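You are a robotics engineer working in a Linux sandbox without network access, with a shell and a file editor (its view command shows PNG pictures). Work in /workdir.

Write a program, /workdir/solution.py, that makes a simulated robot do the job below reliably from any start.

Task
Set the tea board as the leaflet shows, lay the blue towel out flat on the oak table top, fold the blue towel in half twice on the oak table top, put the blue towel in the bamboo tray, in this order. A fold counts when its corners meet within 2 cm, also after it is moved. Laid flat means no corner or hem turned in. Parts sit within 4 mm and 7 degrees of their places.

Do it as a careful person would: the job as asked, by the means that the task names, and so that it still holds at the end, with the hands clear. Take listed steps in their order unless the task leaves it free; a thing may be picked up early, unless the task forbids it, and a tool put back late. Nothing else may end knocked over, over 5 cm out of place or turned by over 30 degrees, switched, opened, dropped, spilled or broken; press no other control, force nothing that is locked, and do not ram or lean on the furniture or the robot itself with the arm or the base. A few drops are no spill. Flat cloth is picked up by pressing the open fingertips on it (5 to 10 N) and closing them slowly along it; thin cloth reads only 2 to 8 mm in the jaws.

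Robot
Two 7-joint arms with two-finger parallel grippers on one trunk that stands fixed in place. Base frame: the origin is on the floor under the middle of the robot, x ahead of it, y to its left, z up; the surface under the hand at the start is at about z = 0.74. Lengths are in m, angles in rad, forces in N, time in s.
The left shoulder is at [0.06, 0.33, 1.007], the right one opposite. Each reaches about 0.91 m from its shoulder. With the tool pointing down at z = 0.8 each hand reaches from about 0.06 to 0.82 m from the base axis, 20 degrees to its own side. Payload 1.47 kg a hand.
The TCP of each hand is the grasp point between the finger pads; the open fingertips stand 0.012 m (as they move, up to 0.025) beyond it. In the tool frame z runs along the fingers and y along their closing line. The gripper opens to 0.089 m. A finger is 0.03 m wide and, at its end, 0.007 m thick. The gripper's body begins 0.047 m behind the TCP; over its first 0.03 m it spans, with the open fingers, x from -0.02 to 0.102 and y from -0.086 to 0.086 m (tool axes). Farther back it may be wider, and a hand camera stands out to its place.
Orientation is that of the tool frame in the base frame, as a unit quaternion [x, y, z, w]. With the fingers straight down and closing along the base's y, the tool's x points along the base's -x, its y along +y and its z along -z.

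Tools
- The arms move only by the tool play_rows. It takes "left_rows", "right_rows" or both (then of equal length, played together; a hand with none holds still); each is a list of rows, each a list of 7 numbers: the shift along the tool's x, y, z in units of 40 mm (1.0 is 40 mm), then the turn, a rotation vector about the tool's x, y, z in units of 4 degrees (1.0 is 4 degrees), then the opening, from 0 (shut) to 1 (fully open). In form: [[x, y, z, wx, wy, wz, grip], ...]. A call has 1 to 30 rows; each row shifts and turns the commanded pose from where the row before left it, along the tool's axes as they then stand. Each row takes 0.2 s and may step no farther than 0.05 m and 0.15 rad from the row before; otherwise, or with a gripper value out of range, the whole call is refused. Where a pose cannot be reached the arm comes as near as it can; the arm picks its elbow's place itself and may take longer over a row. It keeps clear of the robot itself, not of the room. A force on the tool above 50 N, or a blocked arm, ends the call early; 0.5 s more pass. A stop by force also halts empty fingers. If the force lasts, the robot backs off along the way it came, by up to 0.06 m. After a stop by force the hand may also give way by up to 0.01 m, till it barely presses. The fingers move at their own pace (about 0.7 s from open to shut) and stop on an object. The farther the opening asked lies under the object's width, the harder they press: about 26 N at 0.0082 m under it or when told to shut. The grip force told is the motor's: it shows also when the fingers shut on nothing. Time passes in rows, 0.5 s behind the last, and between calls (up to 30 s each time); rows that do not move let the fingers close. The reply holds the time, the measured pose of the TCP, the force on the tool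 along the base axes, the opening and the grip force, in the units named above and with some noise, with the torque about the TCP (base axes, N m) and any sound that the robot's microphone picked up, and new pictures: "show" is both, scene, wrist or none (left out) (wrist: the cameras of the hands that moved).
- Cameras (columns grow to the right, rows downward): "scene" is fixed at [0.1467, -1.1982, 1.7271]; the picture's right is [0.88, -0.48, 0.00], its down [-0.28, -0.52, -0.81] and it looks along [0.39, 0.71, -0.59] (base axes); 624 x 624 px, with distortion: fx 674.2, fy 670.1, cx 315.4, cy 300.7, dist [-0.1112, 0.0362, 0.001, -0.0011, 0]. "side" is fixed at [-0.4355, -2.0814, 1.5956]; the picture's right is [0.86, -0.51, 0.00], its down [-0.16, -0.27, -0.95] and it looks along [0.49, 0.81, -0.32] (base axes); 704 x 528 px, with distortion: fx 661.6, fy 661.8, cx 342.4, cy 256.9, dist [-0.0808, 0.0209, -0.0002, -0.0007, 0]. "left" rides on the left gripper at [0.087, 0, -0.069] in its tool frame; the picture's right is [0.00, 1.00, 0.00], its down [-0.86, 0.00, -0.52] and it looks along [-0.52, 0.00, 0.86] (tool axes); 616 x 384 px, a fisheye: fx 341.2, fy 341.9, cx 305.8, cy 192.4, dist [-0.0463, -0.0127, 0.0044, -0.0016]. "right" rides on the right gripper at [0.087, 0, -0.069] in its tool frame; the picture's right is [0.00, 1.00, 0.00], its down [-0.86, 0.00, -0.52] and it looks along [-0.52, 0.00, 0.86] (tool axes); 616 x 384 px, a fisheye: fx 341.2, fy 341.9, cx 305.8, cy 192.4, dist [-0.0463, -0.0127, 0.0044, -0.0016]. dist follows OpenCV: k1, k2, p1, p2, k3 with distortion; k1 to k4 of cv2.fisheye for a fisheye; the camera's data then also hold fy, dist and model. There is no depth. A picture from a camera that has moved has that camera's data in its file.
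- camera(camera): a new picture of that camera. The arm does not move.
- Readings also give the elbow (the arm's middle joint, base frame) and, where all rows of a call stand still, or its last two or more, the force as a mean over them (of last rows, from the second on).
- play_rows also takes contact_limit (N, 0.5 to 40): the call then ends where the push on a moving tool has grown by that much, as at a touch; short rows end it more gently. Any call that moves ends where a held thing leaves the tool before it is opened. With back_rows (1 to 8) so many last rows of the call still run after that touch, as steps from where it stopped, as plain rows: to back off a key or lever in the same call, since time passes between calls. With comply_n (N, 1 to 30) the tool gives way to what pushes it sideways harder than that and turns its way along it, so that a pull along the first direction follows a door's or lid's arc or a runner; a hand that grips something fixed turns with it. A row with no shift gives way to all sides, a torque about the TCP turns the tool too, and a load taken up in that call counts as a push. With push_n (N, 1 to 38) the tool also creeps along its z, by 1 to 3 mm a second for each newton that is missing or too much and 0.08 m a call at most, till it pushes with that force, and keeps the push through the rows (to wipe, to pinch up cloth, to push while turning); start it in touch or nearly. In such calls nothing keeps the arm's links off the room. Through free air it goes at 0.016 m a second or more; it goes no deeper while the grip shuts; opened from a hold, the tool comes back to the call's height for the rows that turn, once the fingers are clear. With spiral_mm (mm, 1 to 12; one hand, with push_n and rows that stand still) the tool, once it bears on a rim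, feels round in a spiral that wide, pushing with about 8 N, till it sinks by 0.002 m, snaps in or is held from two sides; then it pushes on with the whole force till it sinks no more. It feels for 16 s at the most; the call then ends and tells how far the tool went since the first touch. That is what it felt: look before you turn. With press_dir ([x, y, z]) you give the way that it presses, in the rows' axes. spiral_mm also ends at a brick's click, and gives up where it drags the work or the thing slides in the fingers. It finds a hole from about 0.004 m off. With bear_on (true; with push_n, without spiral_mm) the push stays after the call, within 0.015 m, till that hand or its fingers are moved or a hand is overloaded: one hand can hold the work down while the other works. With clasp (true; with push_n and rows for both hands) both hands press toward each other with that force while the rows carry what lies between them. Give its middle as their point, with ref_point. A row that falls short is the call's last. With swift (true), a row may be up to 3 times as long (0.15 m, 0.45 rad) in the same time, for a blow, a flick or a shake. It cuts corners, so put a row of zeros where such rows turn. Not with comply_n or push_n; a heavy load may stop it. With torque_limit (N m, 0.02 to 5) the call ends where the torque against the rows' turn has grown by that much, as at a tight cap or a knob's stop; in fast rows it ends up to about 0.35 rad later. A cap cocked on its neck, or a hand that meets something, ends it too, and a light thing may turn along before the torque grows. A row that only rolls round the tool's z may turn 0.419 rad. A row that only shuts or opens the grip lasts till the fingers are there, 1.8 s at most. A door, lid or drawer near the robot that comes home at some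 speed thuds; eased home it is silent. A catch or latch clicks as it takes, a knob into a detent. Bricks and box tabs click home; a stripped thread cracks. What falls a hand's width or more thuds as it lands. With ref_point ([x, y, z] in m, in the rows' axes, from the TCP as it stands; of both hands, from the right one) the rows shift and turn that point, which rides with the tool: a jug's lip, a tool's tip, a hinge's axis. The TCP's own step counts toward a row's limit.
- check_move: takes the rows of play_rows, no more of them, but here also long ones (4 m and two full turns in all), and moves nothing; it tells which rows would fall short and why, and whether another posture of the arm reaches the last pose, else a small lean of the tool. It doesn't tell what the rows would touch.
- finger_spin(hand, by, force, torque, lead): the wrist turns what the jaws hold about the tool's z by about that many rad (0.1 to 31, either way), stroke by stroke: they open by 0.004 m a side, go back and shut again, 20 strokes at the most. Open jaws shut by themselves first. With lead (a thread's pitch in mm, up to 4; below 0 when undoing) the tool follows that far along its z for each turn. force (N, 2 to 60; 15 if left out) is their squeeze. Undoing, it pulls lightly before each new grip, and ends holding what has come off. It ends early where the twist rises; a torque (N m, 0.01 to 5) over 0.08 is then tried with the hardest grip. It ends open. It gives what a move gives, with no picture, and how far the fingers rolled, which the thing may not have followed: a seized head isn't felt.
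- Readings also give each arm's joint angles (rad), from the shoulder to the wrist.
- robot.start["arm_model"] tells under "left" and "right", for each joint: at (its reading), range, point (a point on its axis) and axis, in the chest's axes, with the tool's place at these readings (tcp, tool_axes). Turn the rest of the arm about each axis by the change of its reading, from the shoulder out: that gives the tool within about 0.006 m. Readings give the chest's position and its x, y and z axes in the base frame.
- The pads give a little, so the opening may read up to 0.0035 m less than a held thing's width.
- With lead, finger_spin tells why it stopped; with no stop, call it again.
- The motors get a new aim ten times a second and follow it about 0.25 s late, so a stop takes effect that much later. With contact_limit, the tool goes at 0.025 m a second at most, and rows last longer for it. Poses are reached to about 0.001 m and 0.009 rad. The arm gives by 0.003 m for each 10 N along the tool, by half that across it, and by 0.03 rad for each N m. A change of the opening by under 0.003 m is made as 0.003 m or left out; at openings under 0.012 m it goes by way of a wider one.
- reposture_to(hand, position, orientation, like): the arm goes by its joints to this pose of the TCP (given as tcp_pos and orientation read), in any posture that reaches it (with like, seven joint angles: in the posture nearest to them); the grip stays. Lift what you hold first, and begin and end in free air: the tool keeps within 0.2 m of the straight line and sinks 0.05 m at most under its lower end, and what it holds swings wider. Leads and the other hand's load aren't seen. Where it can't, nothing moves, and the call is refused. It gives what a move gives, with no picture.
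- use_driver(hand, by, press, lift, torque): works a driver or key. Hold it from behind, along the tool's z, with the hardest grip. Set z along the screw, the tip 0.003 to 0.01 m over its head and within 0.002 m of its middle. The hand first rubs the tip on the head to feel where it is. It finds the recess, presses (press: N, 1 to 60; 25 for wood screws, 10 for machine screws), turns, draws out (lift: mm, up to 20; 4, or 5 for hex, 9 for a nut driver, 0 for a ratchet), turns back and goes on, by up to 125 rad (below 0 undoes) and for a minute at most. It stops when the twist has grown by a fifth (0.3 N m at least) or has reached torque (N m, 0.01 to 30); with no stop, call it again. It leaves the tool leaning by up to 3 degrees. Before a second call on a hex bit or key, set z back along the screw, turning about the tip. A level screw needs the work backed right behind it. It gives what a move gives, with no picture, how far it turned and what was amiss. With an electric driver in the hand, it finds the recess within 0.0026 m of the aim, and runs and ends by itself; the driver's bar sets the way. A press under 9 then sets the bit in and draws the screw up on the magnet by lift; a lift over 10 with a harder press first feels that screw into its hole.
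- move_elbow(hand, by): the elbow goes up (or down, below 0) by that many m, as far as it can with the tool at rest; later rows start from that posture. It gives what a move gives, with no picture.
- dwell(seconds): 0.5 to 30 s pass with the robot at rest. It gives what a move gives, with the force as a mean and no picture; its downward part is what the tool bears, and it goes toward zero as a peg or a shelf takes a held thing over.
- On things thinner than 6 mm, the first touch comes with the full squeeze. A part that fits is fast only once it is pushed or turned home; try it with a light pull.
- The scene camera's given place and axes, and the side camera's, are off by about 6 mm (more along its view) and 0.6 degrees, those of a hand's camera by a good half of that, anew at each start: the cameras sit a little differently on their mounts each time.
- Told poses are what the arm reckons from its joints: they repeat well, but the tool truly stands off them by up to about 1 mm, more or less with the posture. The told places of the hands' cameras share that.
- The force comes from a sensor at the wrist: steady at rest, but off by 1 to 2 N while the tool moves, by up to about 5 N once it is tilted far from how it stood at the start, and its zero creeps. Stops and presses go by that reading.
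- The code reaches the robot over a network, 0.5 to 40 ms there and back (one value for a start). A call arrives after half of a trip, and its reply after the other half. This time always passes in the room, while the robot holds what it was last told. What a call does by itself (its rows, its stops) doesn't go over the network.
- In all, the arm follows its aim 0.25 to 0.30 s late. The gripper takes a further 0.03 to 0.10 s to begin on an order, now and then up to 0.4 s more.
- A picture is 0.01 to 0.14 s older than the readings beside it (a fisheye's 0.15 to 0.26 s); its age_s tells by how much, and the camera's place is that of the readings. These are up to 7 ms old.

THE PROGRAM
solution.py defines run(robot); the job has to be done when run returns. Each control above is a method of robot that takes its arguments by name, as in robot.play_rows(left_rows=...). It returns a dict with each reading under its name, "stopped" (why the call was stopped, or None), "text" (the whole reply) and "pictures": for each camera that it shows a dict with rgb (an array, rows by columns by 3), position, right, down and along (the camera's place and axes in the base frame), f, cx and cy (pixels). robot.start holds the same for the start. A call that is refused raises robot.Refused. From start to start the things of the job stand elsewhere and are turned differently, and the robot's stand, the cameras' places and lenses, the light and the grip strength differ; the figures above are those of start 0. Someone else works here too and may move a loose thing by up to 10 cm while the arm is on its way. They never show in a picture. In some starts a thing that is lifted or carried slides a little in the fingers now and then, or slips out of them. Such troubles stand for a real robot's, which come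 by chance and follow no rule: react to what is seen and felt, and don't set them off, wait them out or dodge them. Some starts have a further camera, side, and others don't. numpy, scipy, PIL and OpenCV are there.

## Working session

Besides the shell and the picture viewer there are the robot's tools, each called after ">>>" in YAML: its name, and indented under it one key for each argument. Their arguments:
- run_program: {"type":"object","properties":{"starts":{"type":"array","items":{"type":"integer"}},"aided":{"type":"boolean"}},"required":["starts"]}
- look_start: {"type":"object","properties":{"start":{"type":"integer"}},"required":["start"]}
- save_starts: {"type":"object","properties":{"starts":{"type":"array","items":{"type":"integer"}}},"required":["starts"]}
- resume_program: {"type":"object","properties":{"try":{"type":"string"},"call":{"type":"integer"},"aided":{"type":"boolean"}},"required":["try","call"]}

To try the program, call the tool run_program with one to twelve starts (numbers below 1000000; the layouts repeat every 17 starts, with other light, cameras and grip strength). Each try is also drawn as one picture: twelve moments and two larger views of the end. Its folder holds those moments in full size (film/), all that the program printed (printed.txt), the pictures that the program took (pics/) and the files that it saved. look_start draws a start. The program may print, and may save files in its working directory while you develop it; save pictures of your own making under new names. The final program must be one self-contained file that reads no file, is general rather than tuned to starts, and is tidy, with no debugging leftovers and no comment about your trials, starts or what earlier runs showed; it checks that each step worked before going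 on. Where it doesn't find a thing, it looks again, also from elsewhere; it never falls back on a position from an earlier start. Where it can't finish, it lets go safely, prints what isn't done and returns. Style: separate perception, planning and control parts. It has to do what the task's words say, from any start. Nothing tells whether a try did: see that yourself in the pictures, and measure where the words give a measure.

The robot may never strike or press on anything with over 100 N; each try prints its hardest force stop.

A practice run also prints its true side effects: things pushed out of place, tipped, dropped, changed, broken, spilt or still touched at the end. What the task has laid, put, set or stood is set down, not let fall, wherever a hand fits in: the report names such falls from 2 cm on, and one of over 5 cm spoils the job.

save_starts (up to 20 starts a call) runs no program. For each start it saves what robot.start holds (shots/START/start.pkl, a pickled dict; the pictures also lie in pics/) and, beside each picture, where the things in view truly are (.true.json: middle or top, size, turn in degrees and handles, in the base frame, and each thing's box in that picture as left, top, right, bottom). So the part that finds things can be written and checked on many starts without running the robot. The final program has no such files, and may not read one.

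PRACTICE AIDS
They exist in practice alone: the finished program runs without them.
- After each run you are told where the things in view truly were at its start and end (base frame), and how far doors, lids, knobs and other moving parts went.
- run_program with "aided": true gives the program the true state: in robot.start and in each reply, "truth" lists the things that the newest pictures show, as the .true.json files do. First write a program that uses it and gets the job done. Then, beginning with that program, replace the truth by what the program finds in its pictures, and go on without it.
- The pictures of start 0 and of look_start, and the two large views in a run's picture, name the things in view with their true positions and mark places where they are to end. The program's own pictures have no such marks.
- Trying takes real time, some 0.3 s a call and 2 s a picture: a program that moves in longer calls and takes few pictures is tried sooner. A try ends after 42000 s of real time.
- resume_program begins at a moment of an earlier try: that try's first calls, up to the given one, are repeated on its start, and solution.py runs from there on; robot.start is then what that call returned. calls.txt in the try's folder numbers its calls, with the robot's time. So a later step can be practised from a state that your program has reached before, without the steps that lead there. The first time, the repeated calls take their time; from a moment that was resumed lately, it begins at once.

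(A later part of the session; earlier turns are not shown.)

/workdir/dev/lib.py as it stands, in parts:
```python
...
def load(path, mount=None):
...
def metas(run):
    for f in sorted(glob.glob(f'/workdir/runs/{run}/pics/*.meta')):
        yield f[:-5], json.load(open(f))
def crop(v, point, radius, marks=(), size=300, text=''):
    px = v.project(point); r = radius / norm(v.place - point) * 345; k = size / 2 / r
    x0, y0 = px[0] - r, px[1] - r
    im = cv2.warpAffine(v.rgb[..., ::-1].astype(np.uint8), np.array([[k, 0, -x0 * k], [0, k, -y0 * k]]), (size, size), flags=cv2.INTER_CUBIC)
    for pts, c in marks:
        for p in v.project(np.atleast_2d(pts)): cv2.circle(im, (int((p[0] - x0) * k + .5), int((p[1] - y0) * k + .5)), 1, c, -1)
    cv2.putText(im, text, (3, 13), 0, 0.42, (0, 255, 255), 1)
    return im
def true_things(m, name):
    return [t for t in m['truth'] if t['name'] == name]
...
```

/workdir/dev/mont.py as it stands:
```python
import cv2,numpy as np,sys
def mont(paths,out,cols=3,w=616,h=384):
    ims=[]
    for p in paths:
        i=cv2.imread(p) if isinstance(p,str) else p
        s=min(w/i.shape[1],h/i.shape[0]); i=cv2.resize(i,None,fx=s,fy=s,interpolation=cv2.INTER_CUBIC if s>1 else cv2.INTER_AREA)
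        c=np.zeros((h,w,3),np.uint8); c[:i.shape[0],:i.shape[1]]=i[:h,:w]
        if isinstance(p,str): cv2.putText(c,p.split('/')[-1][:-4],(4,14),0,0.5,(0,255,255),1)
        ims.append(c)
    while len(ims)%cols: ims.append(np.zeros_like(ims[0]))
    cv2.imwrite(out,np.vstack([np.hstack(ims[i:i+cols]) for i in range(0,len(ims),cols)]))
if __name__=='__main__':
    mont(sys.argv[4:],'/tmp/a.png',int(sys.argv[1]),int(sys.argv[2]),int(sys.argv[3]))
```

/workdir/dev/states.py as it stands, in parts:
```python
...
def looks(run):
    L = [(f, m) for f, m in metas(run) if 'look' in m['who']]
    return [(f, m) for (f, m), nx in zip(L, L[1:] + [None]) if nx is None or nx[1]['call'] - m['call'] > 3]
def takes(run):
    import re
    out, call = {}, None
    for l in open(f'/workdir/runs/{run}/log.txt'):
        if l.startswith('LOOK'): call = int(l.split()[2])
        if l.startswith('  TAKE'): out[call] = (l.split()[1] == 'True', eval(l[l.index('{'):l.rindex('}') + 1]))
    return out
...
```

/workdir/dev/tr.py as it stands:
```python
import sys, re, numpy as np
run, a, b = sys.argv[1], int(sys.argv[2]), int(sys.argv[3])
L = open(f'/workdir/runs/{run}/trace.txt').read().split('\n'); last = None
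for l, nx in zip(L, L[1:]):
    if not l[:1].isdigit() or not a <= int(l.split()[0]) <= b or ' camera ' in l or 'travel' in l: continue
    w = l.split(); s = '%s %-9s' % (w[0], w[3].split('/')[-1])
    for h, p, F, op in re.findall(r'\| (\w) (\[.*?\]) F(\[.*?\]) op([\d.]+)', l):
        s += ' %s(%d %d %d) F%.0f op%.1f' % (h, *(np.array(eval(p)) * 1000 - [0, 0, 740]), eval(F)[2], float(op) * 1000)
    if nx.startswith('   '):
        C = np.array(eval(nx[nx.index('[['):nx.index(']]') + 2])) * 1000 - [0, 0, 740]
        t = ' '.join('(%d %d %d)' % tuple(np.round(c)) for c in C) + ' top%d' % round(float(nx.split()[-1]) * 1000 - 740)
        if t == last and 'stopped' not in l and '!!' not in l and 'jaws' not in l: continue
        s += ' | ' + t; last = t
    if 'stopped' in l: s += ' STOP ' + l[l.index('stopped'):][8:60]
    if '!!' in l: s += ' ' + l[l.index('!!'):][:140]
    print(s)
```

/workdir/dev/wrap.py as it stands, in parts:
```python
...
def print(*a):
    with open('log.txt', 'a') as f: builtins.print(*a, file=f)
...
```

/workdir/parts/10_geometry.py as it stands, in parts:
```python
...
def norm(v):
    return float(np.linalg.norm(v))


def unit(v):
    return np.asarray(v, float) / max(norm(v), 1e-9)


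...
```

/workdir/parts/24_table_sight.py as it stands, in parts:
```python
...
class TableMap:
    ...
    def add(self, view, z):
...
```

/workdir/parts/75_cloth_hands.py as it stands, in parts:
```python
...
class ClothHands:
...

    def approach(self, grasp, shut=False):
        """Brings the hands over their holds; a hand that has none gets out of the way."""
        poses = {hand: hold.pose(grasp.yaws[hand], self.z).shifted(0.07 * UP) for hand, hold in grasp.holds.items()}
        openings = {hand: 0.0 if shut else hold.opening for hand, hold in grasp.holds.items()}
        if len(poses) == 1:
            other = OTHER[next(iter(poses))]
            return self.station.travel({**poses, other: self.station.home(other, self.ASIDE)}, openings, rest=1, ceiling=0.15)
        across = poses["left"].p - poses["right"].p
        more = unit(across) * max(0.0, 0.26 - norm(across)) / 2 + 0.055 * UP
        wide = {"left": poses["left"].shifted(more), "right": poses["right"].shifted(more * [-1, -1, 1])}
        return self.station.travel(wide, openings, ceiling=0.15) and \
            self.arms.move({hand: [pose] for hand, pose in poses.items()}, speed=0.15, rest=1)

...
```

```bash
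cd /workdir; cat > dev/stage.py <<'EOF'
"""usage: stage.py NAME RUN... : compact trace of the calls that led to each NAME line"""
import sys, re, subprocess, glob
name = sys.argv[1]
for pat in sys.argv[2:]:
  for d in sorted(glob.glob('/workdir/runs/' + pat)):
    run = d.split('/')[-1]; L = open(d + '/log.txt').read().split('\n'); looks = []
    for l in L:
        if l.startswith('LOOK'): looks.append(int(l.split()[2]))
        if l.startswith('VARIANT'): var = l[8:]
        if l.startswith(name + ' True'):
            print('==', run, var if 'var' in dir() else '')
            out = subprocess.run(['python3', '/workdir/dev/tr.py', run, str(looks[-2]), str(looks[-1])], capture_output=True, text=True).stdout.split('\n')
            print('\n'.join(re.sub(r' F-?0 ', ' ', o)[4:] for o in out if o and not o.split()[1] in ('let_go_', 'approach', 'pinch') and not ('jaws' in o and ('op29' in o or 'op30' in o))))
EOF
python3 dev/stage.py FOLD2 '021*' | cut -c1-150
```

```text
== 021_start210 [0.06, 0.07, 0.045] 0.045 E2
touch_down l(404 51 46) op69.7 | (373 -96 2) (376 -100 13) (349 192 1) (377 196 1) top26
jaws      l(406 50 26) F7 op8.2 | (363 -65 2) (365 -68 13) (336 153 1) (364 164 1) top32
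carry     l(398 -13 169) op3.1 | (358 -33 29) (362 -42 30) (339 4 31) (366 -10 1) top174
carry     l(399 194 34) op3.1 | (352 68 9) (356 66 19) (333 79 2) (368 63 1) top54
let_go    l(398 229 104) op30.3 | (353 68 9) (355 67 19) (333 79 2) (368 63 1) top47
== 021_start248 [0.06, 0.06, 0.045] 0.045 E1
touch_down l(407 21 48) op60.5 | (372 171 1) (371 -125 2) (370 -132 3) (370 161 1) top27
jaws      l(409 19 26) F6 op3.2 | (364 147 3) (363 -101 7) (351 -90 8) (363 127 1) top34
carry     l(399 -19 169) op3.2 | (356 -24 13) (362 -35 12) (345 -45 34) (359 -13 32) top176
carry     l(399 191 34) op3.2 | (357 49 3) (359 44 8) (343 65 11) (351 81 7) top39
let_go    l(399 225 105) op30.0 | (357 49 3) (359 44 8) (342 64 11) (351 81 6) top37
== 021_start267 [0.06, 0.06, 0.035] 0.045 E2
touch_down l(414 72 48) F1 op59.5 | (371 -76 2) (371 -71 5) (369 220 5) (372 217 3) top26
touch_down l(415 74 24) F1 op59.5 | (371 -76 2) (371 -71 5) (370 220 5) (372 217 3) top26
jaws      l(416 74 26) F7 op3.2 | (368 -59 2) (366 -41 6) (361 189 5) (364 185 4) top32
carry     l(399 -14 169) op3.2 | (349 -16 1) (353 -34 30) (342 -3 29) (355 -5 32) top173
carry     l(400 195 35) F2 op3.2 | (352 36 1) (346 70 9) (342 77 1) (353 71 1) top38
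== 021_start267 [0.06, 0.07, 0.045] 0.035 E2
touch_down l(402 78 46) op70.5 | (372 226 5) (376 222 4) (378 -71 3) (371 -68 1) top24
jaws      l(404 77 26) F6 op10.7 | (358 193 4) (363 193 4) (372 -53 5) (358 -36 1) top26
carry     l(399 -14 169) op10.0 | (367 -20 25) (362 184 9) (374 -57 5) (351 -25 22) top167
carry     l(400 194 34) F2 op10.0 | (356 68 3) (375 208 2) (379 -50 5) (344 62 1) top45
let_go    l(399 229 104) F2 op30.0 | (356 68 3) (374 208 2) (379 -50 5) (344 62 1) top46
== 021_start288 [0.06, 0.07, 0.045] 0.035 E2
touch_down l(448 16 46) op69.6 | (422 -138 3) (420 -130 5) (416 163 1) (427 145 3) top26
jaws      l(451 15 27) F6 op3.1 | (413 -119 1) (402 -90 4) (400 124 1) (421 118 3) top32
carry     l(448 -69 168) op3.1 | (406 -49 1) (407 -79 32) (393 -54 38) (419 -52 38) top173
carry     l(451 139 34) F1 op3.1 | (407 4 1) (408 15 15) (387 32 5) (416 19 1) top48
== 021_start309 [0.06, 0.06, 0.045] 0.045 E1
touch_down l(481 228 48) F-1 op60.2 | (505 383 1) (406 107 3) (404 95 2) (484 374 12) top17
jaws      l(484 226 26) F7 op5.8 | (484 360 1) (410 136 3) (406 124 3) (464 346 12) top35
carry     l(338 335 169) F-1 op3.5 | (289 356 19) (302 335 29) (291 322 27) (291 367 39) top172
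carry     l(341 124 35) F-1 op3.5 | (285 262 1) (304 248 2) (291 243 1) (288 243 16) top36
let_go    l(341 89 105) F-1 op29.4 | (285 262 1) (304 248 2) (291 244 2) (287 245 16) top26
== 021_start325 [0.06, 0.06, 0.035] 0.035 E2
touch_down l(352 10 48) op59.5 | (321 162 4) (322 -133 3) (321 -140 7) (319 156 3) top8
jaws      l(354 10 27) F7 op3.7 | (311 137 4) (311 -112 1) (298 -97 4) (310 123 4) top32
carry     l(387 -73 168) F-1 op3.7 | (351 -67 9) (357 -83 10) (346 -108 32) (354 -54 28) top173
carry     l(390 134 34) op3.7 | (353 -8 1) (354 -10 8) (337 11 11) (344 19 3) top37
let_go    l(389 169 104) op29.6 | (353 -8 1) (353 -10 7) (336 10 10) (344 18 2) top30
== 021_start353 [0.06, 0.07, 0.045] 0.045 E2
touch_down l(505 1 46) op70.4 | (460 149 6) (471 143 7) (468 -148 5) (460 -147 1) top23
jaws      l(507 0 26) F8 op7.5 | (446 113 2) (459 111 7) (442 -110 8) (434 -80 1) top35
carry     l(488 -67 168) op3.7 | (423 -65 35) (447 -68 29) (405 -73 43) (415 -106 49) top178
carry     l(489 139 34) F-1 op3.1 | (417 36 1) (445 16 1) (409 19 5) (414 30 7) top45
== 021_start357 [0.06, 0.07, 0.045] 0.045 spine2
touch_down l(506 -23 46) op69.6 | (464 -181 3) (460 -168 6) (467 125 1) (453 110 2) top26
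jaws      l(508 -25 26) F9 op3.2 | (461 -163 1) (461 -137 5) (458 92 2) (450 86 2) top32
carry     l(488 -118 167) op3.2 | (439 -105 1) (442 -133 29) (435 -102 28) (434 -111 28) top171
carry     l(491 90 34) F1 op3.2 | (447 -31 1) (439 -35 14) (437 -29 2) (439 -34 2) top40
== 021_start399 [0.06, 0.06, 0.035] 0.045 E2
touch_down l(414 -48 49) F1 op59.7 | (373 100 1) (385 -193 8) (370 -197 4) (370 99 1) top18
jaws      l(414 -49 26) F8 op3.4 | (370 68 1) (376 -164 8) (360 -164 4) (367 67 1) top33
carry     l(388 -118 168) op3.4 | (348 -125 25) (353 -131 29) (344 -136 26) (344 -115 27) top173
carry     l(391 89 34) op3.4 | (341 -36 5) (354 -38 13) (341 -40 12) (340 -32 4) top38
let_go    l(390 125 104) F-1 op29.6 | (341 -36 5) (354 -39 13) (341 -40 11) (340 -32 3) top25
== 021_start399 [0.06, 0.07, 0.045] 0.045 E2
touch_down l(414 -45 47) op69.5 | (377 104 1) (390 -176 5) (371 -194 5) (373 101 2) top23
touch_down l(414 -45 22) op69.5 | (377 104 1) (390 -176 5) (371 -194 5) (373 101 1) top23
jaws      l(416 -46 26) F7 op7.6 | (365 75 1) (383 -156 8) (367 -162 7) (367 69 5) top33
carry     l(388 -117 169) op3.0 | (337 -121 17) (358 -132 24) (332 -127 32) (342 -109 26) top173
carry     l(389 90 34) op3.0 | (340 -48 2) (357 -42 14) (332 -37 5) (326 -20 6) top37
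```

```bash
cd /workdir; python3 dev/stage.py STOWED '021*' | cut -c1-150 | grep -v "^touch_down.*xx"; python3 dev/stage.py FOLD1 '021*' | grep -v "^touch_down.* 2[0-9])\|let_go" | cut -c1-170
```

```text
== 021_start210 [0.06, 0.07, 0.045] 0.045 E2
touch_down l(413 72 49) op57.1 | (353 68 9) (355 67 19) (333 79 2) (368 63 1) top47
touch_down l(412 72 26) F1 op57.1 | (353 68 12) (359 67 22) (333 79 2) (368 63 1) top47
jaws      l(413 94 27) F6 op8.5 | (367 69 13) (361 86 34) (358 67 1) (387 68 3) top46
carry     l(378 514 165) op4.8 | (324 498 158) (326 534 163) (371 397 16) (349 489 144) top181
carry     l(380 320 44) op4.8 | (328 305 31) (324 318 44) (330 353 6) (355 306 12) top57
let_go    l(379 285 114) op29.6 | (323 303 7) (323 302 16) (329 354 6) (347 292 6) top41
== 021_start248 [0.06, 0.06, 0.045] 0.045 E1
touch_down l(367 130 49) op57.3 | (357 49 3) (359 44 8) (342 64 11) (351 81 6) top37
jaws      l(392 126 27) F5 op8.0 | (368 53 12) (370 50 19) (357 78 25) (369 82 3) top37
carry     l(379 214 165) op6.7 | (316 248 141) (308 244 147) (326 245 163) (335 233 135) top168
carry     l(380 405 44) op6.5 | (313 420 6) (308 420 10) (327 431 27) (334 409 9) top48
let_go    l(379 439 114) op30.5 | (302 419 6) (296 418 13) (324 436 7) (327 420 7) top38
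== 021_start267 [0.06, 0.06, 0.035] 0.045 E2
touch_down l(411 47 51) op47.3 | (352 36 1) (346 70 9) (342 77 1) (352 71 1) top36
touch_down l(411 49 26) op47.3 | (352 36 1) (344 70 9) (342 77 1) (352 71 1) top37
jaws      l(412 66 28) F7 op8.0 | (372 55 26) (357 72 36) (343 72 1) (355 68 1) top47
carry     l(383 205 173) op2.7 | (421 199 177) (369 183 157) (343 69 1) (352 58 1) top183
carry     l(381 217 173) op2.7 | (420 222 177) (371 197 158) (343 69 1) (352 58 1) top184
carry     l(380 416 43) F2 op2.7 | (417 421 49) (371 393 41) (337 145 2) (323 181 1) top55
let_go    l(379 451 113) F2 op29.5 | (400 429 62) (360 437 31) (343 160 2) (327 197 1) top62
== 021_start288 [0.06, 0.07, 0.045] 0.035 E2
touch_down l(462 6 49) F1 op57.1 | (407 4 1) (408 14 15) (387 32 5) (416 19 1) top49
touch_down l(461 6 25) F1 op57.1 | (407 3 1) (411 12 16) (387 32 5) (416 19 1) top39
jaws      l(469 27 31) F8 op5.5 | (426 14 2) (426 17 37) (396 22 6) (431 20 7) top44
carry     l(431 158 162) op5.5 | (472 175 130) (467 129 167) (502 167 119) (467 173 137) top176
carry     l(429 163 162) op5.5 | (468 187 130) (470 140 167) (498 182 118) (463 183 137) top176
carry     l(431 354 45) F1 op5.5 | (472 359 7) (479 367 48) (497 358 10) (468 359 15) top54
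let_go    l(431 389 115) F1 op29.5 | (480 358 6) (479 377 23) (498 357 10) (473 360 8) top41
== 021_start309 [0.06, 0.06, 0.045] 0.045 E1
touch_down l(301 188 49) F-1 op56.3 | (285 262 1) (304 248 2) (291 244 2) (287 245 16) top26
jaws      l(327 190 27) F6 op5.1 | (296 253 20) (310 237 3) (302 220 1) (302 230 34) top37
carry     l(330 312 164) F-1 op4.8 | (400 340 143) (388 324 137) (225 365 32) (373 331 165) top173
carry     l(327 502 43) F-1 op4.8 | (389 524 6) (385 501 10) (229 409 27) (366 523 39) top48
let_go    l(326 537 113) F-1 op29.4 | (401 526 6) (391 499 6) (230 409 27) (374 532 10) top41
== 021_start325 [0.06, 0.06, 0.035] 0.035 E2
touch_down l(409 -5 50) F-1 op46.2 | (353 -8 1) (353 -10 7) (336 10 10) (344 18 2) top30
jaws      l(411 12 28) F6 op6.1 | (365 -14 6) (386 -6 20) (353 1 28) (346 12 7) top38
carry     l(337 421 173) F-1 op2.7 | (240 280 13) (302 412 166) (301 458 166) (250 268 13) top170
carry     l(330 457 173) op2.7 | (237 292 12) (295 449 167) (293 491 164) (248 280 12) top170
carry     l(331 253 44) F-1 op3.1 | (238 291 13) (303 241 30) (271 246 41) (248 280 13) top46
let_go    l(330 218 114) op29.9 | (238 291 10) (293 228 6) (265 243 8) (247 280 9) top27
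== 021_start353 [0.06, 0.07, 0.045] 0.045 E2
touch_down l(495 4 49) F1 op57.1 | (417 35 1) (445 16 1) (409 19 5) (414 29 6) top36
touch_down l(495 4 25) F1 op57.1 | (417 35 1) (445 16 1) (409 19 5) (414 29 6) top34
jaws      l(504 25 32) F9 op4.4 | (421 38 5) (457 21 10) (420 17 5) (425 30 6) top36
carry     l(479 463 163) op4.4 | (398 334 10) (434 445 145) (407 423 137) (398 447 140) top167
carry     l(481 268 45) F1 op4.4 | (407 316 6) (434 266 17) (406 249 7) (405 263 8) top60
let_go    l(481 234 115) F1 op30.3 | (406 318 7) (428 267 6) (393 253 9) (392 267 8) top58
== 021_start357 [0.06, 0.07, 0.045] 0.045 spine2
touch_down l(519 89 49) F1 op57.2 | (447 -31 1) (438 -35 14) (437 -29 2) (439 -34 2) top38
touch_down l(520 89 24) op57.2 | (447 -31 1) (437 -35 15) (437 -29 2) (439 -34 2) top40
jaws      l(517 64 27) F6 op3.2 | (447 -42 1) (437 -41 13) (438 -37 2) (439 -42 2) top40
carry     l(479 110 162) op3.2 | (437 72 1) (423 94 16) (418 132 13) (422 117 13) top167
carry     l(480 304 44) op3.2 | (431 146 33) (416 175 17) (409 180 7) (418 175 6) top48
== 021_start399 [0.06, 0.06, 0.035] 0.045 E2
touch_down l(412 -33 51) op46.4 | (341 -36 5) (354 -39 13) (341 -40 11) (340 -32 3) top25
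touch_down l(412 -33 27) op46.4 | (341 -36 5) (354 -39 13) (341 -40 11) (340 -32 4) top25
jaws      l(415 -15 27) F6 op9.5 | (361 -36 19) (365 -32 30) (352 -39 32) (361 -36 6) top33
carry     l(380 103 173) op1.9 | (370 -42 13) (343 33 22) (412 57 158) (367 -39 10) top166
carry     l(377 113 173) op1.9 | (371 -42 13) (347 62 16) (413 74 156) (368 -39 10) top166
carry     l(380 314 44) op1.9 | (355 27 16) (374 167 27) (443 299 24) (343 31 10) top50
let_go    l(379 349 114) op30.0 | (339 62 11) (365 198 14) (427 316 14) (334 65 2) top49
== 021_start210 [0.06, 0.07, 0.045] 0.045 E2
jaws      l(491 190 26) F6 op11.9 r(495 -52 26) F8 op3.1 | (610 -81 1) (382 -84 10) (371 212 1) (610 212 4) top23
carry     l(290 174 169) op11.6 r(290 -66 168) op3.1 | (291 -95 27) (270 -97 33) (274 191 8) (303 192 28) top159
carry     l(500 172 36) op11.6 r(499 -64 34) op3.1 | (374 -96 2) (377 -100 13) (350 192 1) (377 196 1) top29
== 021_start248 [0.06, 0.06, 0.045] 0.045 E1
carry     l(291 139 169) op3.2 r(289 -101 168) op2.5 | (307 164 28) (288 -127 28) (286 -132 25) (296 158 32) top171
carry     l(500 139 33) op3.2 r(499 -97 35) op2.5 | (372 171 1) (372 -125 2) (370 -132 3) (370 161 2) top37
== 021_start267 [0.06, 0.06, 0.035] 0.045 E2
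carry     l(290 193 169) op2.5 r(291 -43 169) op3.2 | (292 -73 26) (277 -69 29) (282 220 26) (284 211 29) top173
carry     l(499 190 34) F1 op2.5 r(500 -43 35) op3.2 | (372 -77 2) (372 -71 5) (371 221 5) (374 217 3) top37
== 021_start267 [0.06, 0.07, 0.045] 0.035 E2
carry     l(291 195 169) op3.5 r(291 -45 169) op2.5 | (285 223 28) (288 217 26) (293 -71 29) (291 -68 29) top172
carry     l(499 193 35) op3.2 r(499 -43 35) op2.5 | (373 226 5) (377 222 3) (378 -71 3) (371 -68 1) top37
== 021_start288 [0.06, 0.07, 0.045] 0.035 E2
jaws      l(562 136 26) F6 op10.1 r(561 -104 26) F7 op3.1 | (680 -134 1) (445 -131 1) (441 162 1) (680 157 1) top16
carry     l(341 134 169) op9.6 r(341 -105 169) op3.1 | (333 -140 30) (326 -130 28) (340 158 25) (361 140 22) top158
carry     l(550 134 35) op9.6 r(549 -102 35) op3.1 | (422 -139 3) (420 -130 5) (417 163 1) (428 145 3) top35
== 021_start309 [0.06, 0.06, 0.045] 0.045 E1
carry     l(420 383 169) F-1 op11.2 r(339 158 169) op2.6 | (465 395 31) (325 138 27) (303 139 31) (450 387 15) top173
carry     l(615 309 33) F-1 op11.2 r(535 87 34) F1 op2.6 | (505 383 1) (407 106 2) (405 94 2) (485 374 12) top37
== 021_start309 [0.06, 0.06, 0.035] 0.035 E2
carry     l(420 383 167) F-1 op2.6 r(338 158 167) op2.6 | (436 407 26) (319 143 27) (306 157 30) (425 402 28) top171
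carry     l(616 310 34) F-1 op2.6 r(534 88 35) F2 op2.6 | (510 383 7) (411 111 12) (412 112 22) (507 374 12) top38
== 021_start325 [0.06, 0.06, 0.035] 0.035 E2
carry     l(240 131 169) op2.4 r(241 -111 170) op2.4 | (241 162 26) (240 -134 29) (229 -140 28) (237 157 29) top173
carry     l(449 129 34) op2.4 r(449 -109 35) op2.4 | (322 162 4) (322 -133 3) (322 -140 6) (319 156 3) top39
== 021_start353 [0.06, 0.07, 0.045] 0.045 E2
jaws      l(514 112 25) F9 op3.1 r(513 -130 26) F7 op3.1 | (397 141 1) (629 133 1) (628 -157 1) (394 -156 1) top16
carry     l(380 121 168) op3.1 r(380 -121 168) op3.1 | (376 148 25) (377 143 29) (379 -149 29) (379 -146 27) top158
carry     l(589 119 35) F-2 op3.1 r(589 -119 36) op3.1 | (461 150 6) (472 143 7) (468 -148 5) (460 -147 2) top28
== 021_start357 [0.06, 0.07, 0.045] 0.045 spine2
jaws      l(578 94 26) F7 op2.7 r(586 -145 26) F6 op3.2 | (704 -176 1) (469 -169 1) (472 127 1) (706 120 1) top27
carry     l(379 90 169) op2.4 r(380 -147 169) op3.2 | (376 -180 28) (370 -166 26) (378 126 37) (377 98 12) top162
carry     l(587 89 36) F1 op2.4 r(589 -147 34) F-1 op3.2 | (464 -182 3) (460 -169 6) (470 126 1) (455 111 3) top34
== 021_start399 [0.06, 0.06, 0.035] 0.045 E2
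carry     l(289 74 168) op2.3 r(291 -165 169) op3.4 | (301 99 32) (294 -188 33) (291 -196 29) (290 98 28) top171
carry     l(498 73 34) op2.3 r(500 -162 35) F-1 op3.0 | (373 100 1) (386 -193 7) (372 -197 2) (370 99 1) top36
== 021_start399 [0.06, 0.07, 0.045] 0.045 E2
carry     l(290 75 169) op2.3 r(290 -165 170) op3.4 | (305 101 31) (288 -178 43) (293 -195 32) (292 100 30) top173
carry     l(500 73 34) op2.3 r(500 -162 34) F-2 op3.0 | (377 104 1) (391 -176 5) (372 -194 7) (373 101 2) top38
```

```bash
cd /workdir; cat dev/close.py; cat dev/states.py | head -40; cat dev/lib.py; which gcc cc g++ clang; python3 -c "import mujoco" ; python3 -c "import numba"; grep -n "camera" runs/021_start357/trace.txt | sed -n '28,40p'
```

```text
exec(open('/workdir/dev/lib.py').read())
ims = []
for s in sys.argv[3:]:
    for f, m in metas(f'{sys.argv[1]}_start{s}'):
        if sys.argv[2] not in m['who'] or not m['truth']: continue
        t = true_things(m, 'blue towel')
        if not t or t[0]['lies_open'] < 0.9: continue
        v = load(f); C = np.array(t[0]['own_corners']); i = np.argmin(np.linalg.norm(C - m['tcp'], axis=1))
        ims.append(crop(v, C[i] + 0.02 * unit(C.mean(0) - C[i]), 0.06, [(C[i], (0, 0, 255))], 230, '%s %d c%d z%d' % (s, m['call'], i, round(C[i, 2] * 1000 - 740))))
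mont(ims[:48], '/tmp/a.png', 8, 230, 230)
exec(open('/workdir/dev/lib.py').read())
def ortho(f, m, half=0.21, res=0.0018):
    v = load(f); t = [t for t in m['truth'] or [] if 'towel' in t['name']]
    n = int(2 * half / res); a = half - np.arange(n) * res
    if t: t = t[0]; C = np.array(t['own_corners']); c = np.array(t['centre'][:2])
    else:
        C = np.zeros((0, 3)); c = Cloth(v, .74, v.place[:2]).middle
    g = c + np.stack(np.meshgrid(a, a, indexing='ij'), -1)     # x up, y left
    im = v.sample(at(g, 0.742), v.rgb)[0][..., ::-1].astype(np.uint8).copy()
    px = lambda p: (int(round((half - (p[1] - c[1])) / res)), int(round((half - (p[0] - c[0])) / res)))
    for i, p in enumerate(v.slide_to(C, 0.742)):
        cv2.circle(im, px(p), 3, (0, 0, 255), 1); cv2.putText(im, str(i), (px(p)[0] + 4, px(p)[1]), 0, 0.4, (0, 255, 255), 1)
    cv2.putText(im, '%s %d %.2f' % (f.split('start')[1].split('/')[0], m['call'], t['lies_open'] if t else 0), (2, 12), 0, 0.4, (255, 255, 255), 1)
    return im, px, v
def looks(run):
    L = [(f, m) for f, m in metas(run) if 'look' in m['who']]
    return [(f, m) for (f, m), nx in zip(L, L[1:] + [None]) if nx is None or nx[1]['call'] - m['call'] > 3]
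def takes(run):
    import re
    out, call = {}, None
    for l in open(f'/workdir/runs/{run}/log.txt'):
        if l.startswith('LOOK'): call = int(l.split()[2])
        if l.startswith('  TAKE'): out[call] = (l.split()[1] == 'True', eval(l[l.index('{'):l.rindex('}') + 1]))
    return out
if __name__ == '__main__':
    ims = []
    for s in sys.argv[2:]:
        run = f'{sys.argv[1]}_start{s}'; T = takes(run)
        for f, m in looks(run):
            im, px, _ = ortho(f, m)
            if m['call'] in T:
                ok, holds = T[m['call']]
                for h, (p, d, *_) in holds.items():
                    p = np.array(p); w = heading(math.radians(d))
                    cv2.line(im, px(p - .012 * w), px(p + .036 * w), (0, 255, 0) if ok else (0, 0, 255), 1); cv2.putText(im, h[0], px(p - .022 * w), 0, .4, (0, 255, 0), 1)
            ims.append(im)
        ims += [ims[0] * 0] * (-len(ims) % 8)
    cv2.imwrite('/tmp/a.png', np.vstack([np.hstack(ims[i:i + 8]) for i in range(0, len(ims), 8)]))
import glob, json, pickle, sys
for f in sorted(glob.glob('/workdir/parts/*.py')): exec(compile(open(f).read(), f, 'exec'))
def pic_of(path):
    d = json.load(open(path + '.json')); d['rgb'] = cv2.imread(path + '.png')[..., ::-1].copy(); return d
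def truth_of(s):
    out = {}
    for f in glob.glob(f'/workdir/shots/{s}/pics/*.true.json'):
        for t in json.load(open(f))['things']:
            l = out.setdefault(t['name'], [])
            if not any(o.get('centre') == t.get('centre') for o in l): l.append(t)
    return out
sys.path.insert(0, '/workdir/dev')
from mont import mont
NAMES = {'clay teapot': POT, 'tea infuser': INFUSER, 'teapot lid': LID, 'tea cup': CUP}
def load(path, mount=None):
    if path.endswith('.png'): path = path[:-4]
    m = json.load(open(path + '.meta'))
    pic = pic_of(path)
    if m.get('tcp'): pose = Pose.from_axes(m['tcp'], Rotation.from_quat(m['quat']).as_matrix(), 0)
    else:
        R = Rotation.from_matrix(np.array([pic[k] for k in ('right', 'down', 'along')]).T @ CAMERA_AXES).as_matrix()
        pose = Pose.from_axes(np.array(pic['position']) - R @ CAMERA_IN_TOOL, R, 0)
    v = View(pic, pose, m['opening'], np.array(m['mount'] if mount is None else mount)); v.meta = m; v.path = path
    return v
def metas(run):
    for f in sorted(glob.glob(f'/workdir/runs/{run}/pics/*.meta')):
        yield f[:-5], json.load(open(f))
def crop(v, point, radius, marks=(), size=300, text=''):
    px = v.project(point); r = radius / norm(v.place - point) * 345; k = size / 2 / r
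    x0, y0 = px[0] - r, px[1] - r
    im = cv2.warpAffine(v.rgb[..., ::-1].astype(np.uint8), np.array([[k, 0, -x0 * k], [0, k, -y0 * k]]), (size, size), flags=cv2.INTER_CUBIC)
    for pts, c in marks:
        for p in v.project(np.atleast_2d(pts)): cv2.circle(im, (int((p[0] - x0) * k + .5), int((p[1] - y0) * k + .5)), 1, c, -1)
    cv2.putText(im, text, (3, 13), 0, 0.42, (0, 255, 255), 1)
    return im
def true_things(m, name):
    return [t for t in m['truth'] if t['name'] == name]
def true_foot(t): return np.array(t['centre'][:2] + [t['foot_top_z'][0]])
112:112 camera pics/134_right.png hover/look_from/view
114:114 camera pics/137_right.png hover/look_from/view
119:119 camera pics/142_right.png take_and_set/deliver/view
125:125 camera pics/149_right.png hover/look_from/view
128:128 camera pics/153_right.png hover/look_from/view
133:133 camera pics/158_right.png take_and_set/deliver/view
139:139 camera pics/165_right.png hover/look_from/view
142:141 camera pics/168_right.png look/view_of/view
147:144 camera pics/171_right.png still_there/<genexpr>/view
148:145 camera pics/172_left.png still_there/<genexpr>/view
169:156 camera pics/186_right.png look/view_of/view
174:159 camera pics/189_right.png still_there/<genexpr>/view
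175:160 camera pics/190_left.png still_there/<genexpr>/viewwhich: no gcc in (/usr/local/sbin:/usr/local/bin:/usr/sbin:/usr/bin:/sbin:/bin)
which: no cc in (/usr/local/sbin:/usr/local/bin:/usr/sbin:/usr/bin:/sbin:/bin)
which: no g++ in (/usr/local/sbin:/usr/local/bin:/usr/sbin:/usr/bin:/sbin:/bin)
which: no clang in (/usr/local/sbin:/usr/local/bin:/usr/sbin:/usr/bin:/sbin:/bin)
Traceback (most recent call last):
  File "<string>", line 1, in <module>
    import numba
ModuleNotFoundError: No module named 'numba'
```

```bash
cd /workdir; python3 -c "import mujoco; print(mujoco.__version__)"; python3 - <<'EOF'
exec(open('/workdir/dev/lib.py').read())
ims=[]
for s in (357,399,325,248):
    L=[(f,m) for f,m in metas(f'021_start{s}') if 'still_there' in m['who'] and m['truth'] and true_things(m,'blue towel') and true_things(m,'blue towel')[0]['lies_open']<0.56 and m['call']>195 and m['call']<230]
    ims+=[f+'.png' for f,m in L[:2]]
mont(ims[:8],'/tmp/a.png',2,700,436)
EOF
```

```text
3.10.0
```

View /tmp/a.png

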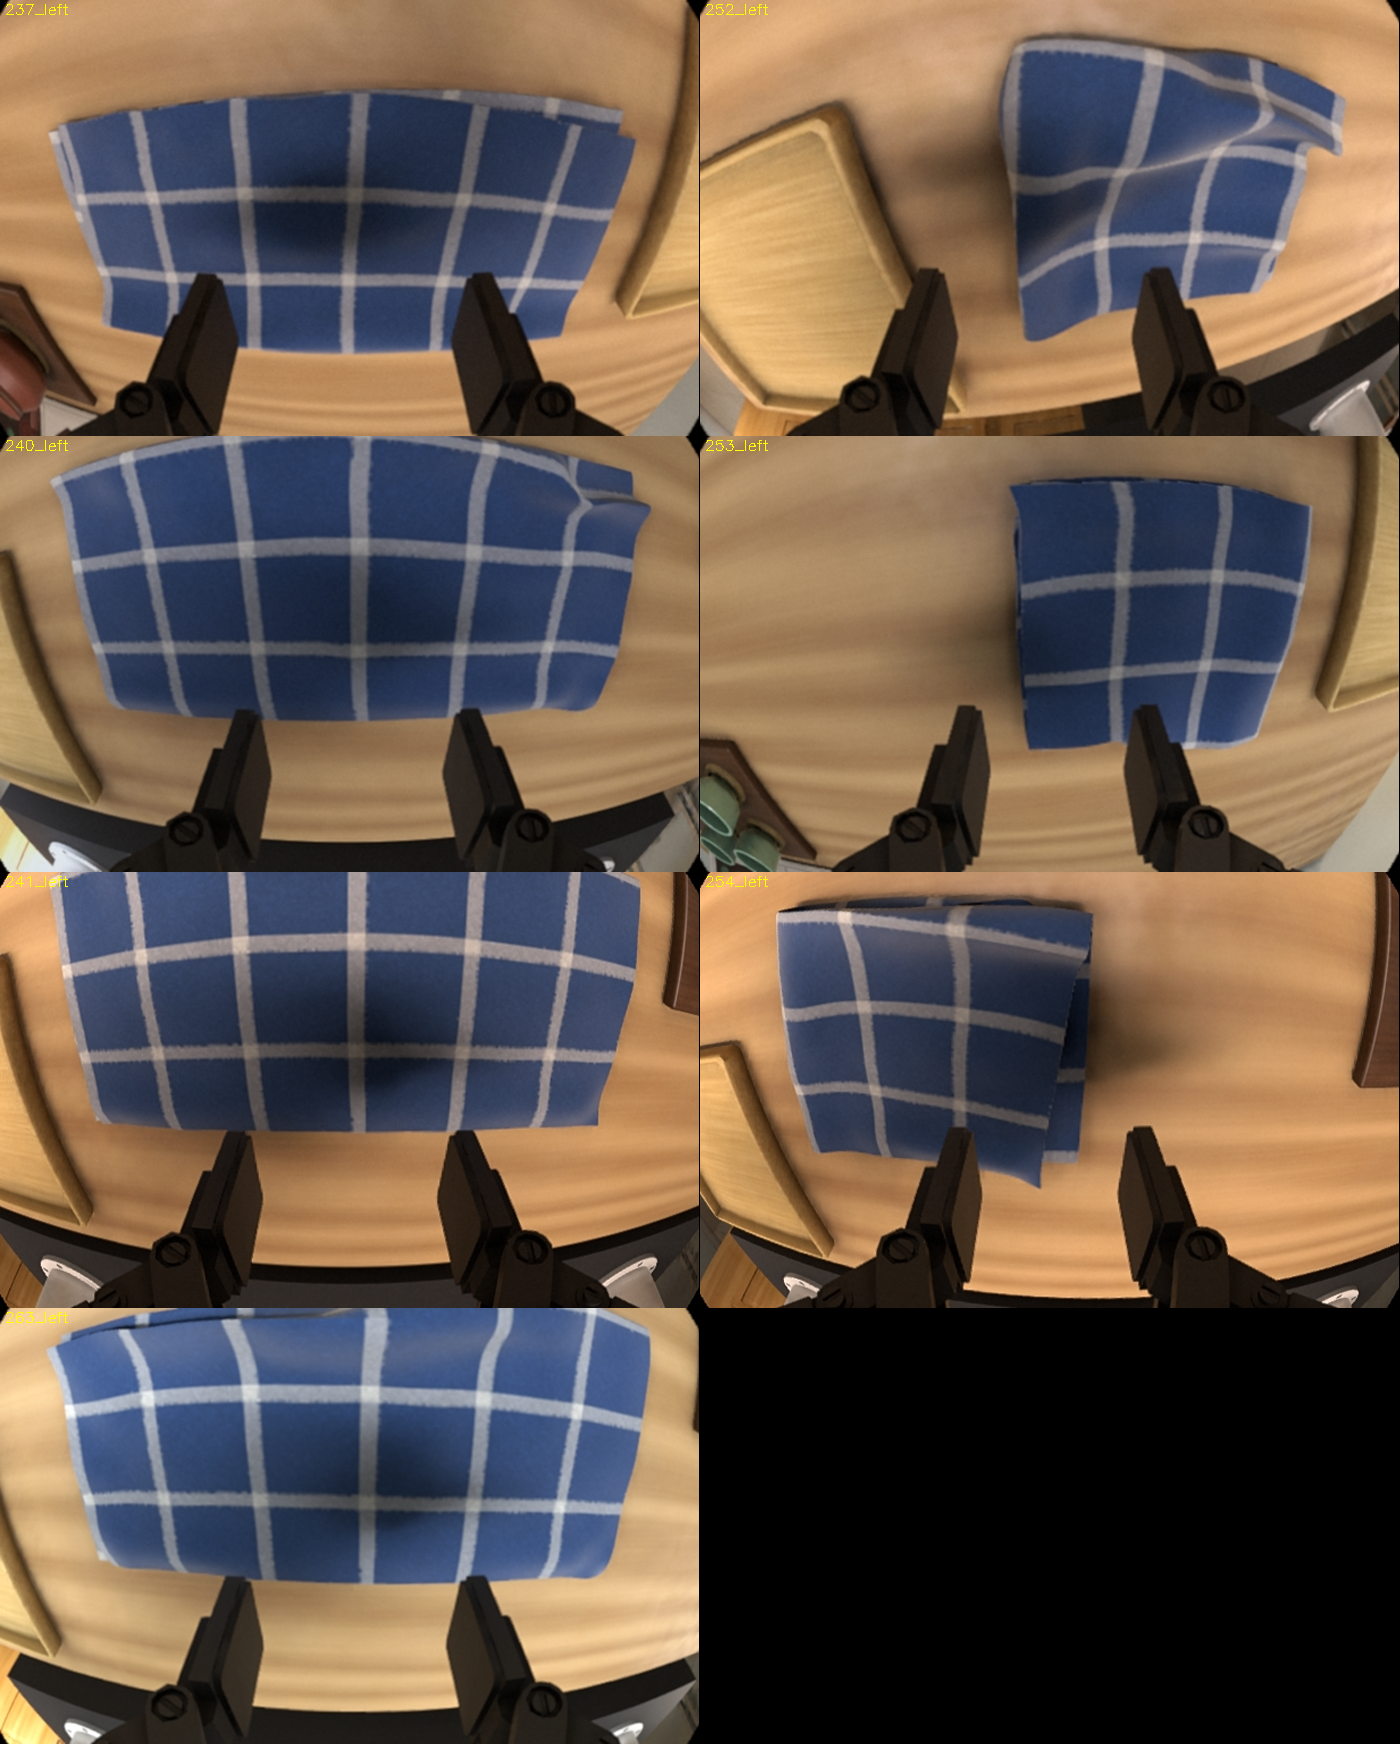

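```bash
cd /workdir
python3 - <<'EOF'
import re,glob,numpy as np
seen=set(); out=[]; ops=[]
for f in glob.glob('/workdir/runs/0[12]*/trace.txt'):
    T=open(f).read()
    for m in re.finditer(r'towel (\[\[.*?\]\]) open ([\d.]+)',T):
        if float(m.group(2))<0.9: continue
        C=np.array(eval(m.group(1)))*1000
        for i in range(4):
            a,b,c,d=np.roll(C,-i,0)   # a is the odd one
            if min(np.linalg.norm(b-c),np.linalg.norm(c-d))>292 and np.linalg.norm(b-d)>413 and max(b[2],c[2],d[2])<743:
                e=a-(b+d-c); u=(d-c)/np.linalg.norm(d-c); v=(b-c)/np.linalg.norm(b-c)
                key=(f,i,round(-e@u/4),round(-e@v/4))
                if np.linalg.norm(e)>10 and key not in seen: seen.add(key); out.append((i,round(-e@u),round(-e@v),round(a[2]-741)))
    for l in T.split('\n'):
        if '/pinch/jaws' in l or ('jaws' in l and 'pinch' in l): ops+=[float(x)*1000 for x in re.findall(r'op([\d.]+)',l)]
print(sorted(out))
h=np.bincount(np.round(np.array(ops)*2).astype(int)); print({i/2:int(n) for i,n in enumerate(h) if n})
EOF
```

```text
[(3, 12, 12, 0), (3, 14, 11, 0), (3, 16, 4, 0), (3, 18, 12, 0), (3, 19, 14, 0), (3, 20, 29, -1), (3, 21, 32, 0), (3, 25, 27, -1), (3, 26, 31, 0), (3, 27, 29, -1), (3, 28, 31, 0)]
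{0.0: 67, 1.0: 5, 1.5: 5, 2.0: 41, 2.5: 138, 3.0: 51, 3.5: 14, 4.0: 9, 4.5: 4, 5.0: 11, 5.5: 20, 6.0: 14, 6.5: 24, 7.0: 22, 7.5: 20, 8.0: 18, 8.5: 12, 9.0: 8, 9.5: 4, 10.0: 7, 10.5: 6, 11.0: 7, 11.5: 2, 12.0: 1, 12.5: 1, 16.5: 1, 23.0: 1, 24.0: 1}
```

```bash
mkdir -p /workdir/rep; cd /workdir/rep; cat > rep.py <<'EOF'
"""My own rough stand-in of a towel and a pair of fingers, to think about pinches."""
import mujoco, numpy as np, time, cv2
N, SIDE, R = 21, 0.295, 0.001
def build(young=0, mu_t=0.6, mu_c=0.6, mu_f=1.2, dt=0.002, solver='CG', hands=1, cone='elliptic', it=60, mass=0.03):
    h = SIDE / (N - 1)
    el = f'<elasticity young="{young}" poisson="0" thickness="0.002" elastic2d="bend"/>' if young else ''
    hand = lambda k: f'''<body name="h{k}" pos="0 0 0" gravcomp="1">
      <joint name="x{k}" type="slide" axis="1 0 0"/><joint name="y{k}" type="slide" axis="0 1 0"/><joint name="z{k}" type="slide" axis="0 0 1"/>
      <joint name="w{k}" type="hinge" axis="0 0 1"/><joint name="t{k}" type="hinge" axis="1 0 0"/>
      <inertial pos="0 0 0" mass="0.5" diaginertia=".002 .002 .002"/>
      <body gravcomp="1"><joint name="a{k}" type="slide" axis="0 1 0" armature="0.3"/><geom type="box" size=".015 .0035 .022" pos="0 .0035 .022" mass=".03" friction="{mu_f}" contype="2" conaffinity="1" priority="2" solref="0.005 1"/></body>
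      <body gravcomp="1"><joint name="b{k}" type="slide" axis="0 -1 0" armature="0.3"/><geom type="box" size=".015 .0035 .022" pos="0 -.0035 .022" mass=".03" friction="{mu_f}" contype="2" conaffinity="1" priority="2" solref="0.005 1"/></body></body>'''
    act = lambda k: f'''<position joint="x{k}" kp="6600" kv="120"/><position joint="y{k}" kp="6600" kv="120"/><position joint="z{k}" kp="3300" kv="90"/>
      <position joint="w{k}" kp="33" kv=".5"/><position joint="t{k}" kp="33" kv=".5"/><position joint="a{k}" kp="12000" kv="150" forcerange="-52 52"/>'''
    xml = f'''<mujoco><option timestep="{dt}" solver="{solver}" iterations="{it}" tolerance="1e-7" cone="{cone}" impratio="{5 if cone == 'elliptic' else 1}" integrator="implicitfast" jacobian="sparse"/><size memory="200M"/>
    <worldbody><geom type="plane" size="1 1 .1" friction="{mu_t}" priority="1" solref="0.005 1"/>
    <flexcomp name="c" type="grid" count="{N} {N} 1" spacing="{h} {h} {h}" pos="0 0 {R}" radius="{R}" dim="2" mass="{mass}">
      <edge equality="true" solref="0.004 1" solimp="0.99 0.999 0.001"/><contact friction="{mu_c}" selfcollide="auto" internal="false" solref="0.005 1" solimp="0.99 0.999 0.001" condim="3"/>{el}</flexcomp>
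    {''.join(hand(k) for k in range(hands))}</worldbody>
    <equality>{''.join(f'<joint joint1="a{k}" joint2="b{k}" solref="0.004 1"/>' for k in range(hands))}</equality>
    <actuator>{''.join(act(k) for k in range(hands))}</actuator></mujoco>'''
    m = mujoco.MjModel.from_xml_string(xml); m.dof_damping[:3 * N * N] = 1e-4
    return m, mujoco.MjData(m)
if __name__ == '__main__':
    for solver in ('CG', 'Newton'):
        m, d = build(solver=solver); d.ctrl[:] = [0, 0, .05, 0, 0, .03]; d.qpos[-7:] = [0, 0, .05, 0, 0, .03, .03]
        t = time.time()
        for _ in range(50): mujoco.mj_step(m, d)
        print(solver, (time.time() - t) / 50, d.ncon, d.nefc, d.flexvert_xpos[:, 2].min(), d.flexvert_xpos[:, 2].max())
EOF
timeout 300 python3 rep.py; nproc
```

```text
CG 0.004436588287353516 50 1391 -0.0024846556110377175 0.00427361109701094
Newton 0.046632609367370605 50 1391 -0.0024100047781583844 0.0024604011450637506
2
```

```bash
cd /workdir; python3 - <<'EOF'
import re,glob,numpy as np
zs=[];tops=[];rest=[]
for f in glob.glob('/workdir/runs/0[12]*/trace.txt'):
    L=open(f).read().split('\n'); last=None
    for l,nx in zip(L,L[1:]):
        m=re.search(r'towel (\[\[.*?\]\]) open ([\d.]+) top ([\d.]+)',nx)
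        if not m: continue
        C=np.array(eval(m.group(1)))*1000-[0,0,740]; op=float(m.group(2)); top=float(m.group(3))*1000-740
        if 'jaws' in l and 'pinch' in l:
            for h,p,o in re.findall(r'\| (\w) (\[.*?\]) F\[.*?\] op([\d.]+)',l):
                p=np.array(eval(p))*1000; d=np.linalg.norm(C[:,:2]-p[:2],axis=1)
                if d.min()<30 and .001<float(o): zs.append((round(C[d.argmin(),2]),round(float(o)*1000,1)))
        if 'view_of' in l and op>.9 and m.group(1)!=last:
            last=m.group(1); rest+=[round(z) for z in C[:,2] if z>2.5]; tops.append(round(top))
H=lambda v:{i:int(n) for i,n in enumerate(np.bincount(np.clip(v,0,60))) if n}
print('corner z in jaws',H([z for z,o in zs if o<3.6])); print('crosswise',H([z for z,o in zs if o>=3.6])); print('rest',H(rest)); print('tops',H(tops))
EOF
python3 - <<'EOF'
exec(open('/workdir/dev/lib.py').read())
ims=[]
for run in ('021_start304','021_start228','021_start210','021_start288'):
    for f,m in metas(run):
        if 'still_there' not in m['who'] or not m['truth']: continue
        t=true_things(m,'blue towel')
        if not t or t[0]['lies_open']<0.9: continue
        v=load(f); C=np.array(t[0]['own_corners']); i=np.argmin(np.linalg.norm(C-m['tcp'],axis=1))
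        if norm(C[i,:2]-m['tcp'][:2])<.06: ims.append(crop(v,C[i]+0.025*unit(C.mean(0)-C[i]),0.055,[(C[i],(0,0,255))],330,'%s %d c%d z%d'%(run[9:],m['call'],i,round(C[i,2]*1000-740))))
print(len(ims)); mont(ims[:12],'/tmp/a.png',4,330,330)
EOF
```

```text
corner z in jaws {0: 4, 1: 25, 2: 17, 3: 12, 4: 4, 5: 1, 6: 2, 7: 3, 8: 1, 9: 2, 10: 3, 11: 3, 12: 3, 14: 2, 15: 4, 16: 1, 17: 3, 19: 2, 20: 1, 23: 1, 24: 2, 25: 2, 26: 1, 28: 1, 29: 2}
crosswise {0: 2, 1: 39, 2: 19, 3: 8, 4: 6, 5: 3, 6: 5, 7: 2, 8: 2, 9: 3, 10: 3, 11: 2, 12: 3, 13: 2, 14: 3, 15: 5, 16: 3, 17: 4, 21: 1, 22: 1, 23: 1, 26: 2, 36: 1}
rest {3: 19, 4: 22, 5: 19, 6: 5, 7: 10, 8: 14, 9: 5, 10: 5, 11: 4, 12: 6, 13: 3, 14: 4, 15: 2, 16: 4, 17: 5, 18: 3, 19: 3, 20: 4, 21: 1}
tops {6: 2, 7: 1, 8: 3, 9: 8, 10: 15, 11: 5, 12: 8, 13: 2, 14: 15, 15: 25, 16: 27, 17: 16, 18: 3, 19: 2, 20: 6, 21: 3, 22: 1, 28: 1}
17
```

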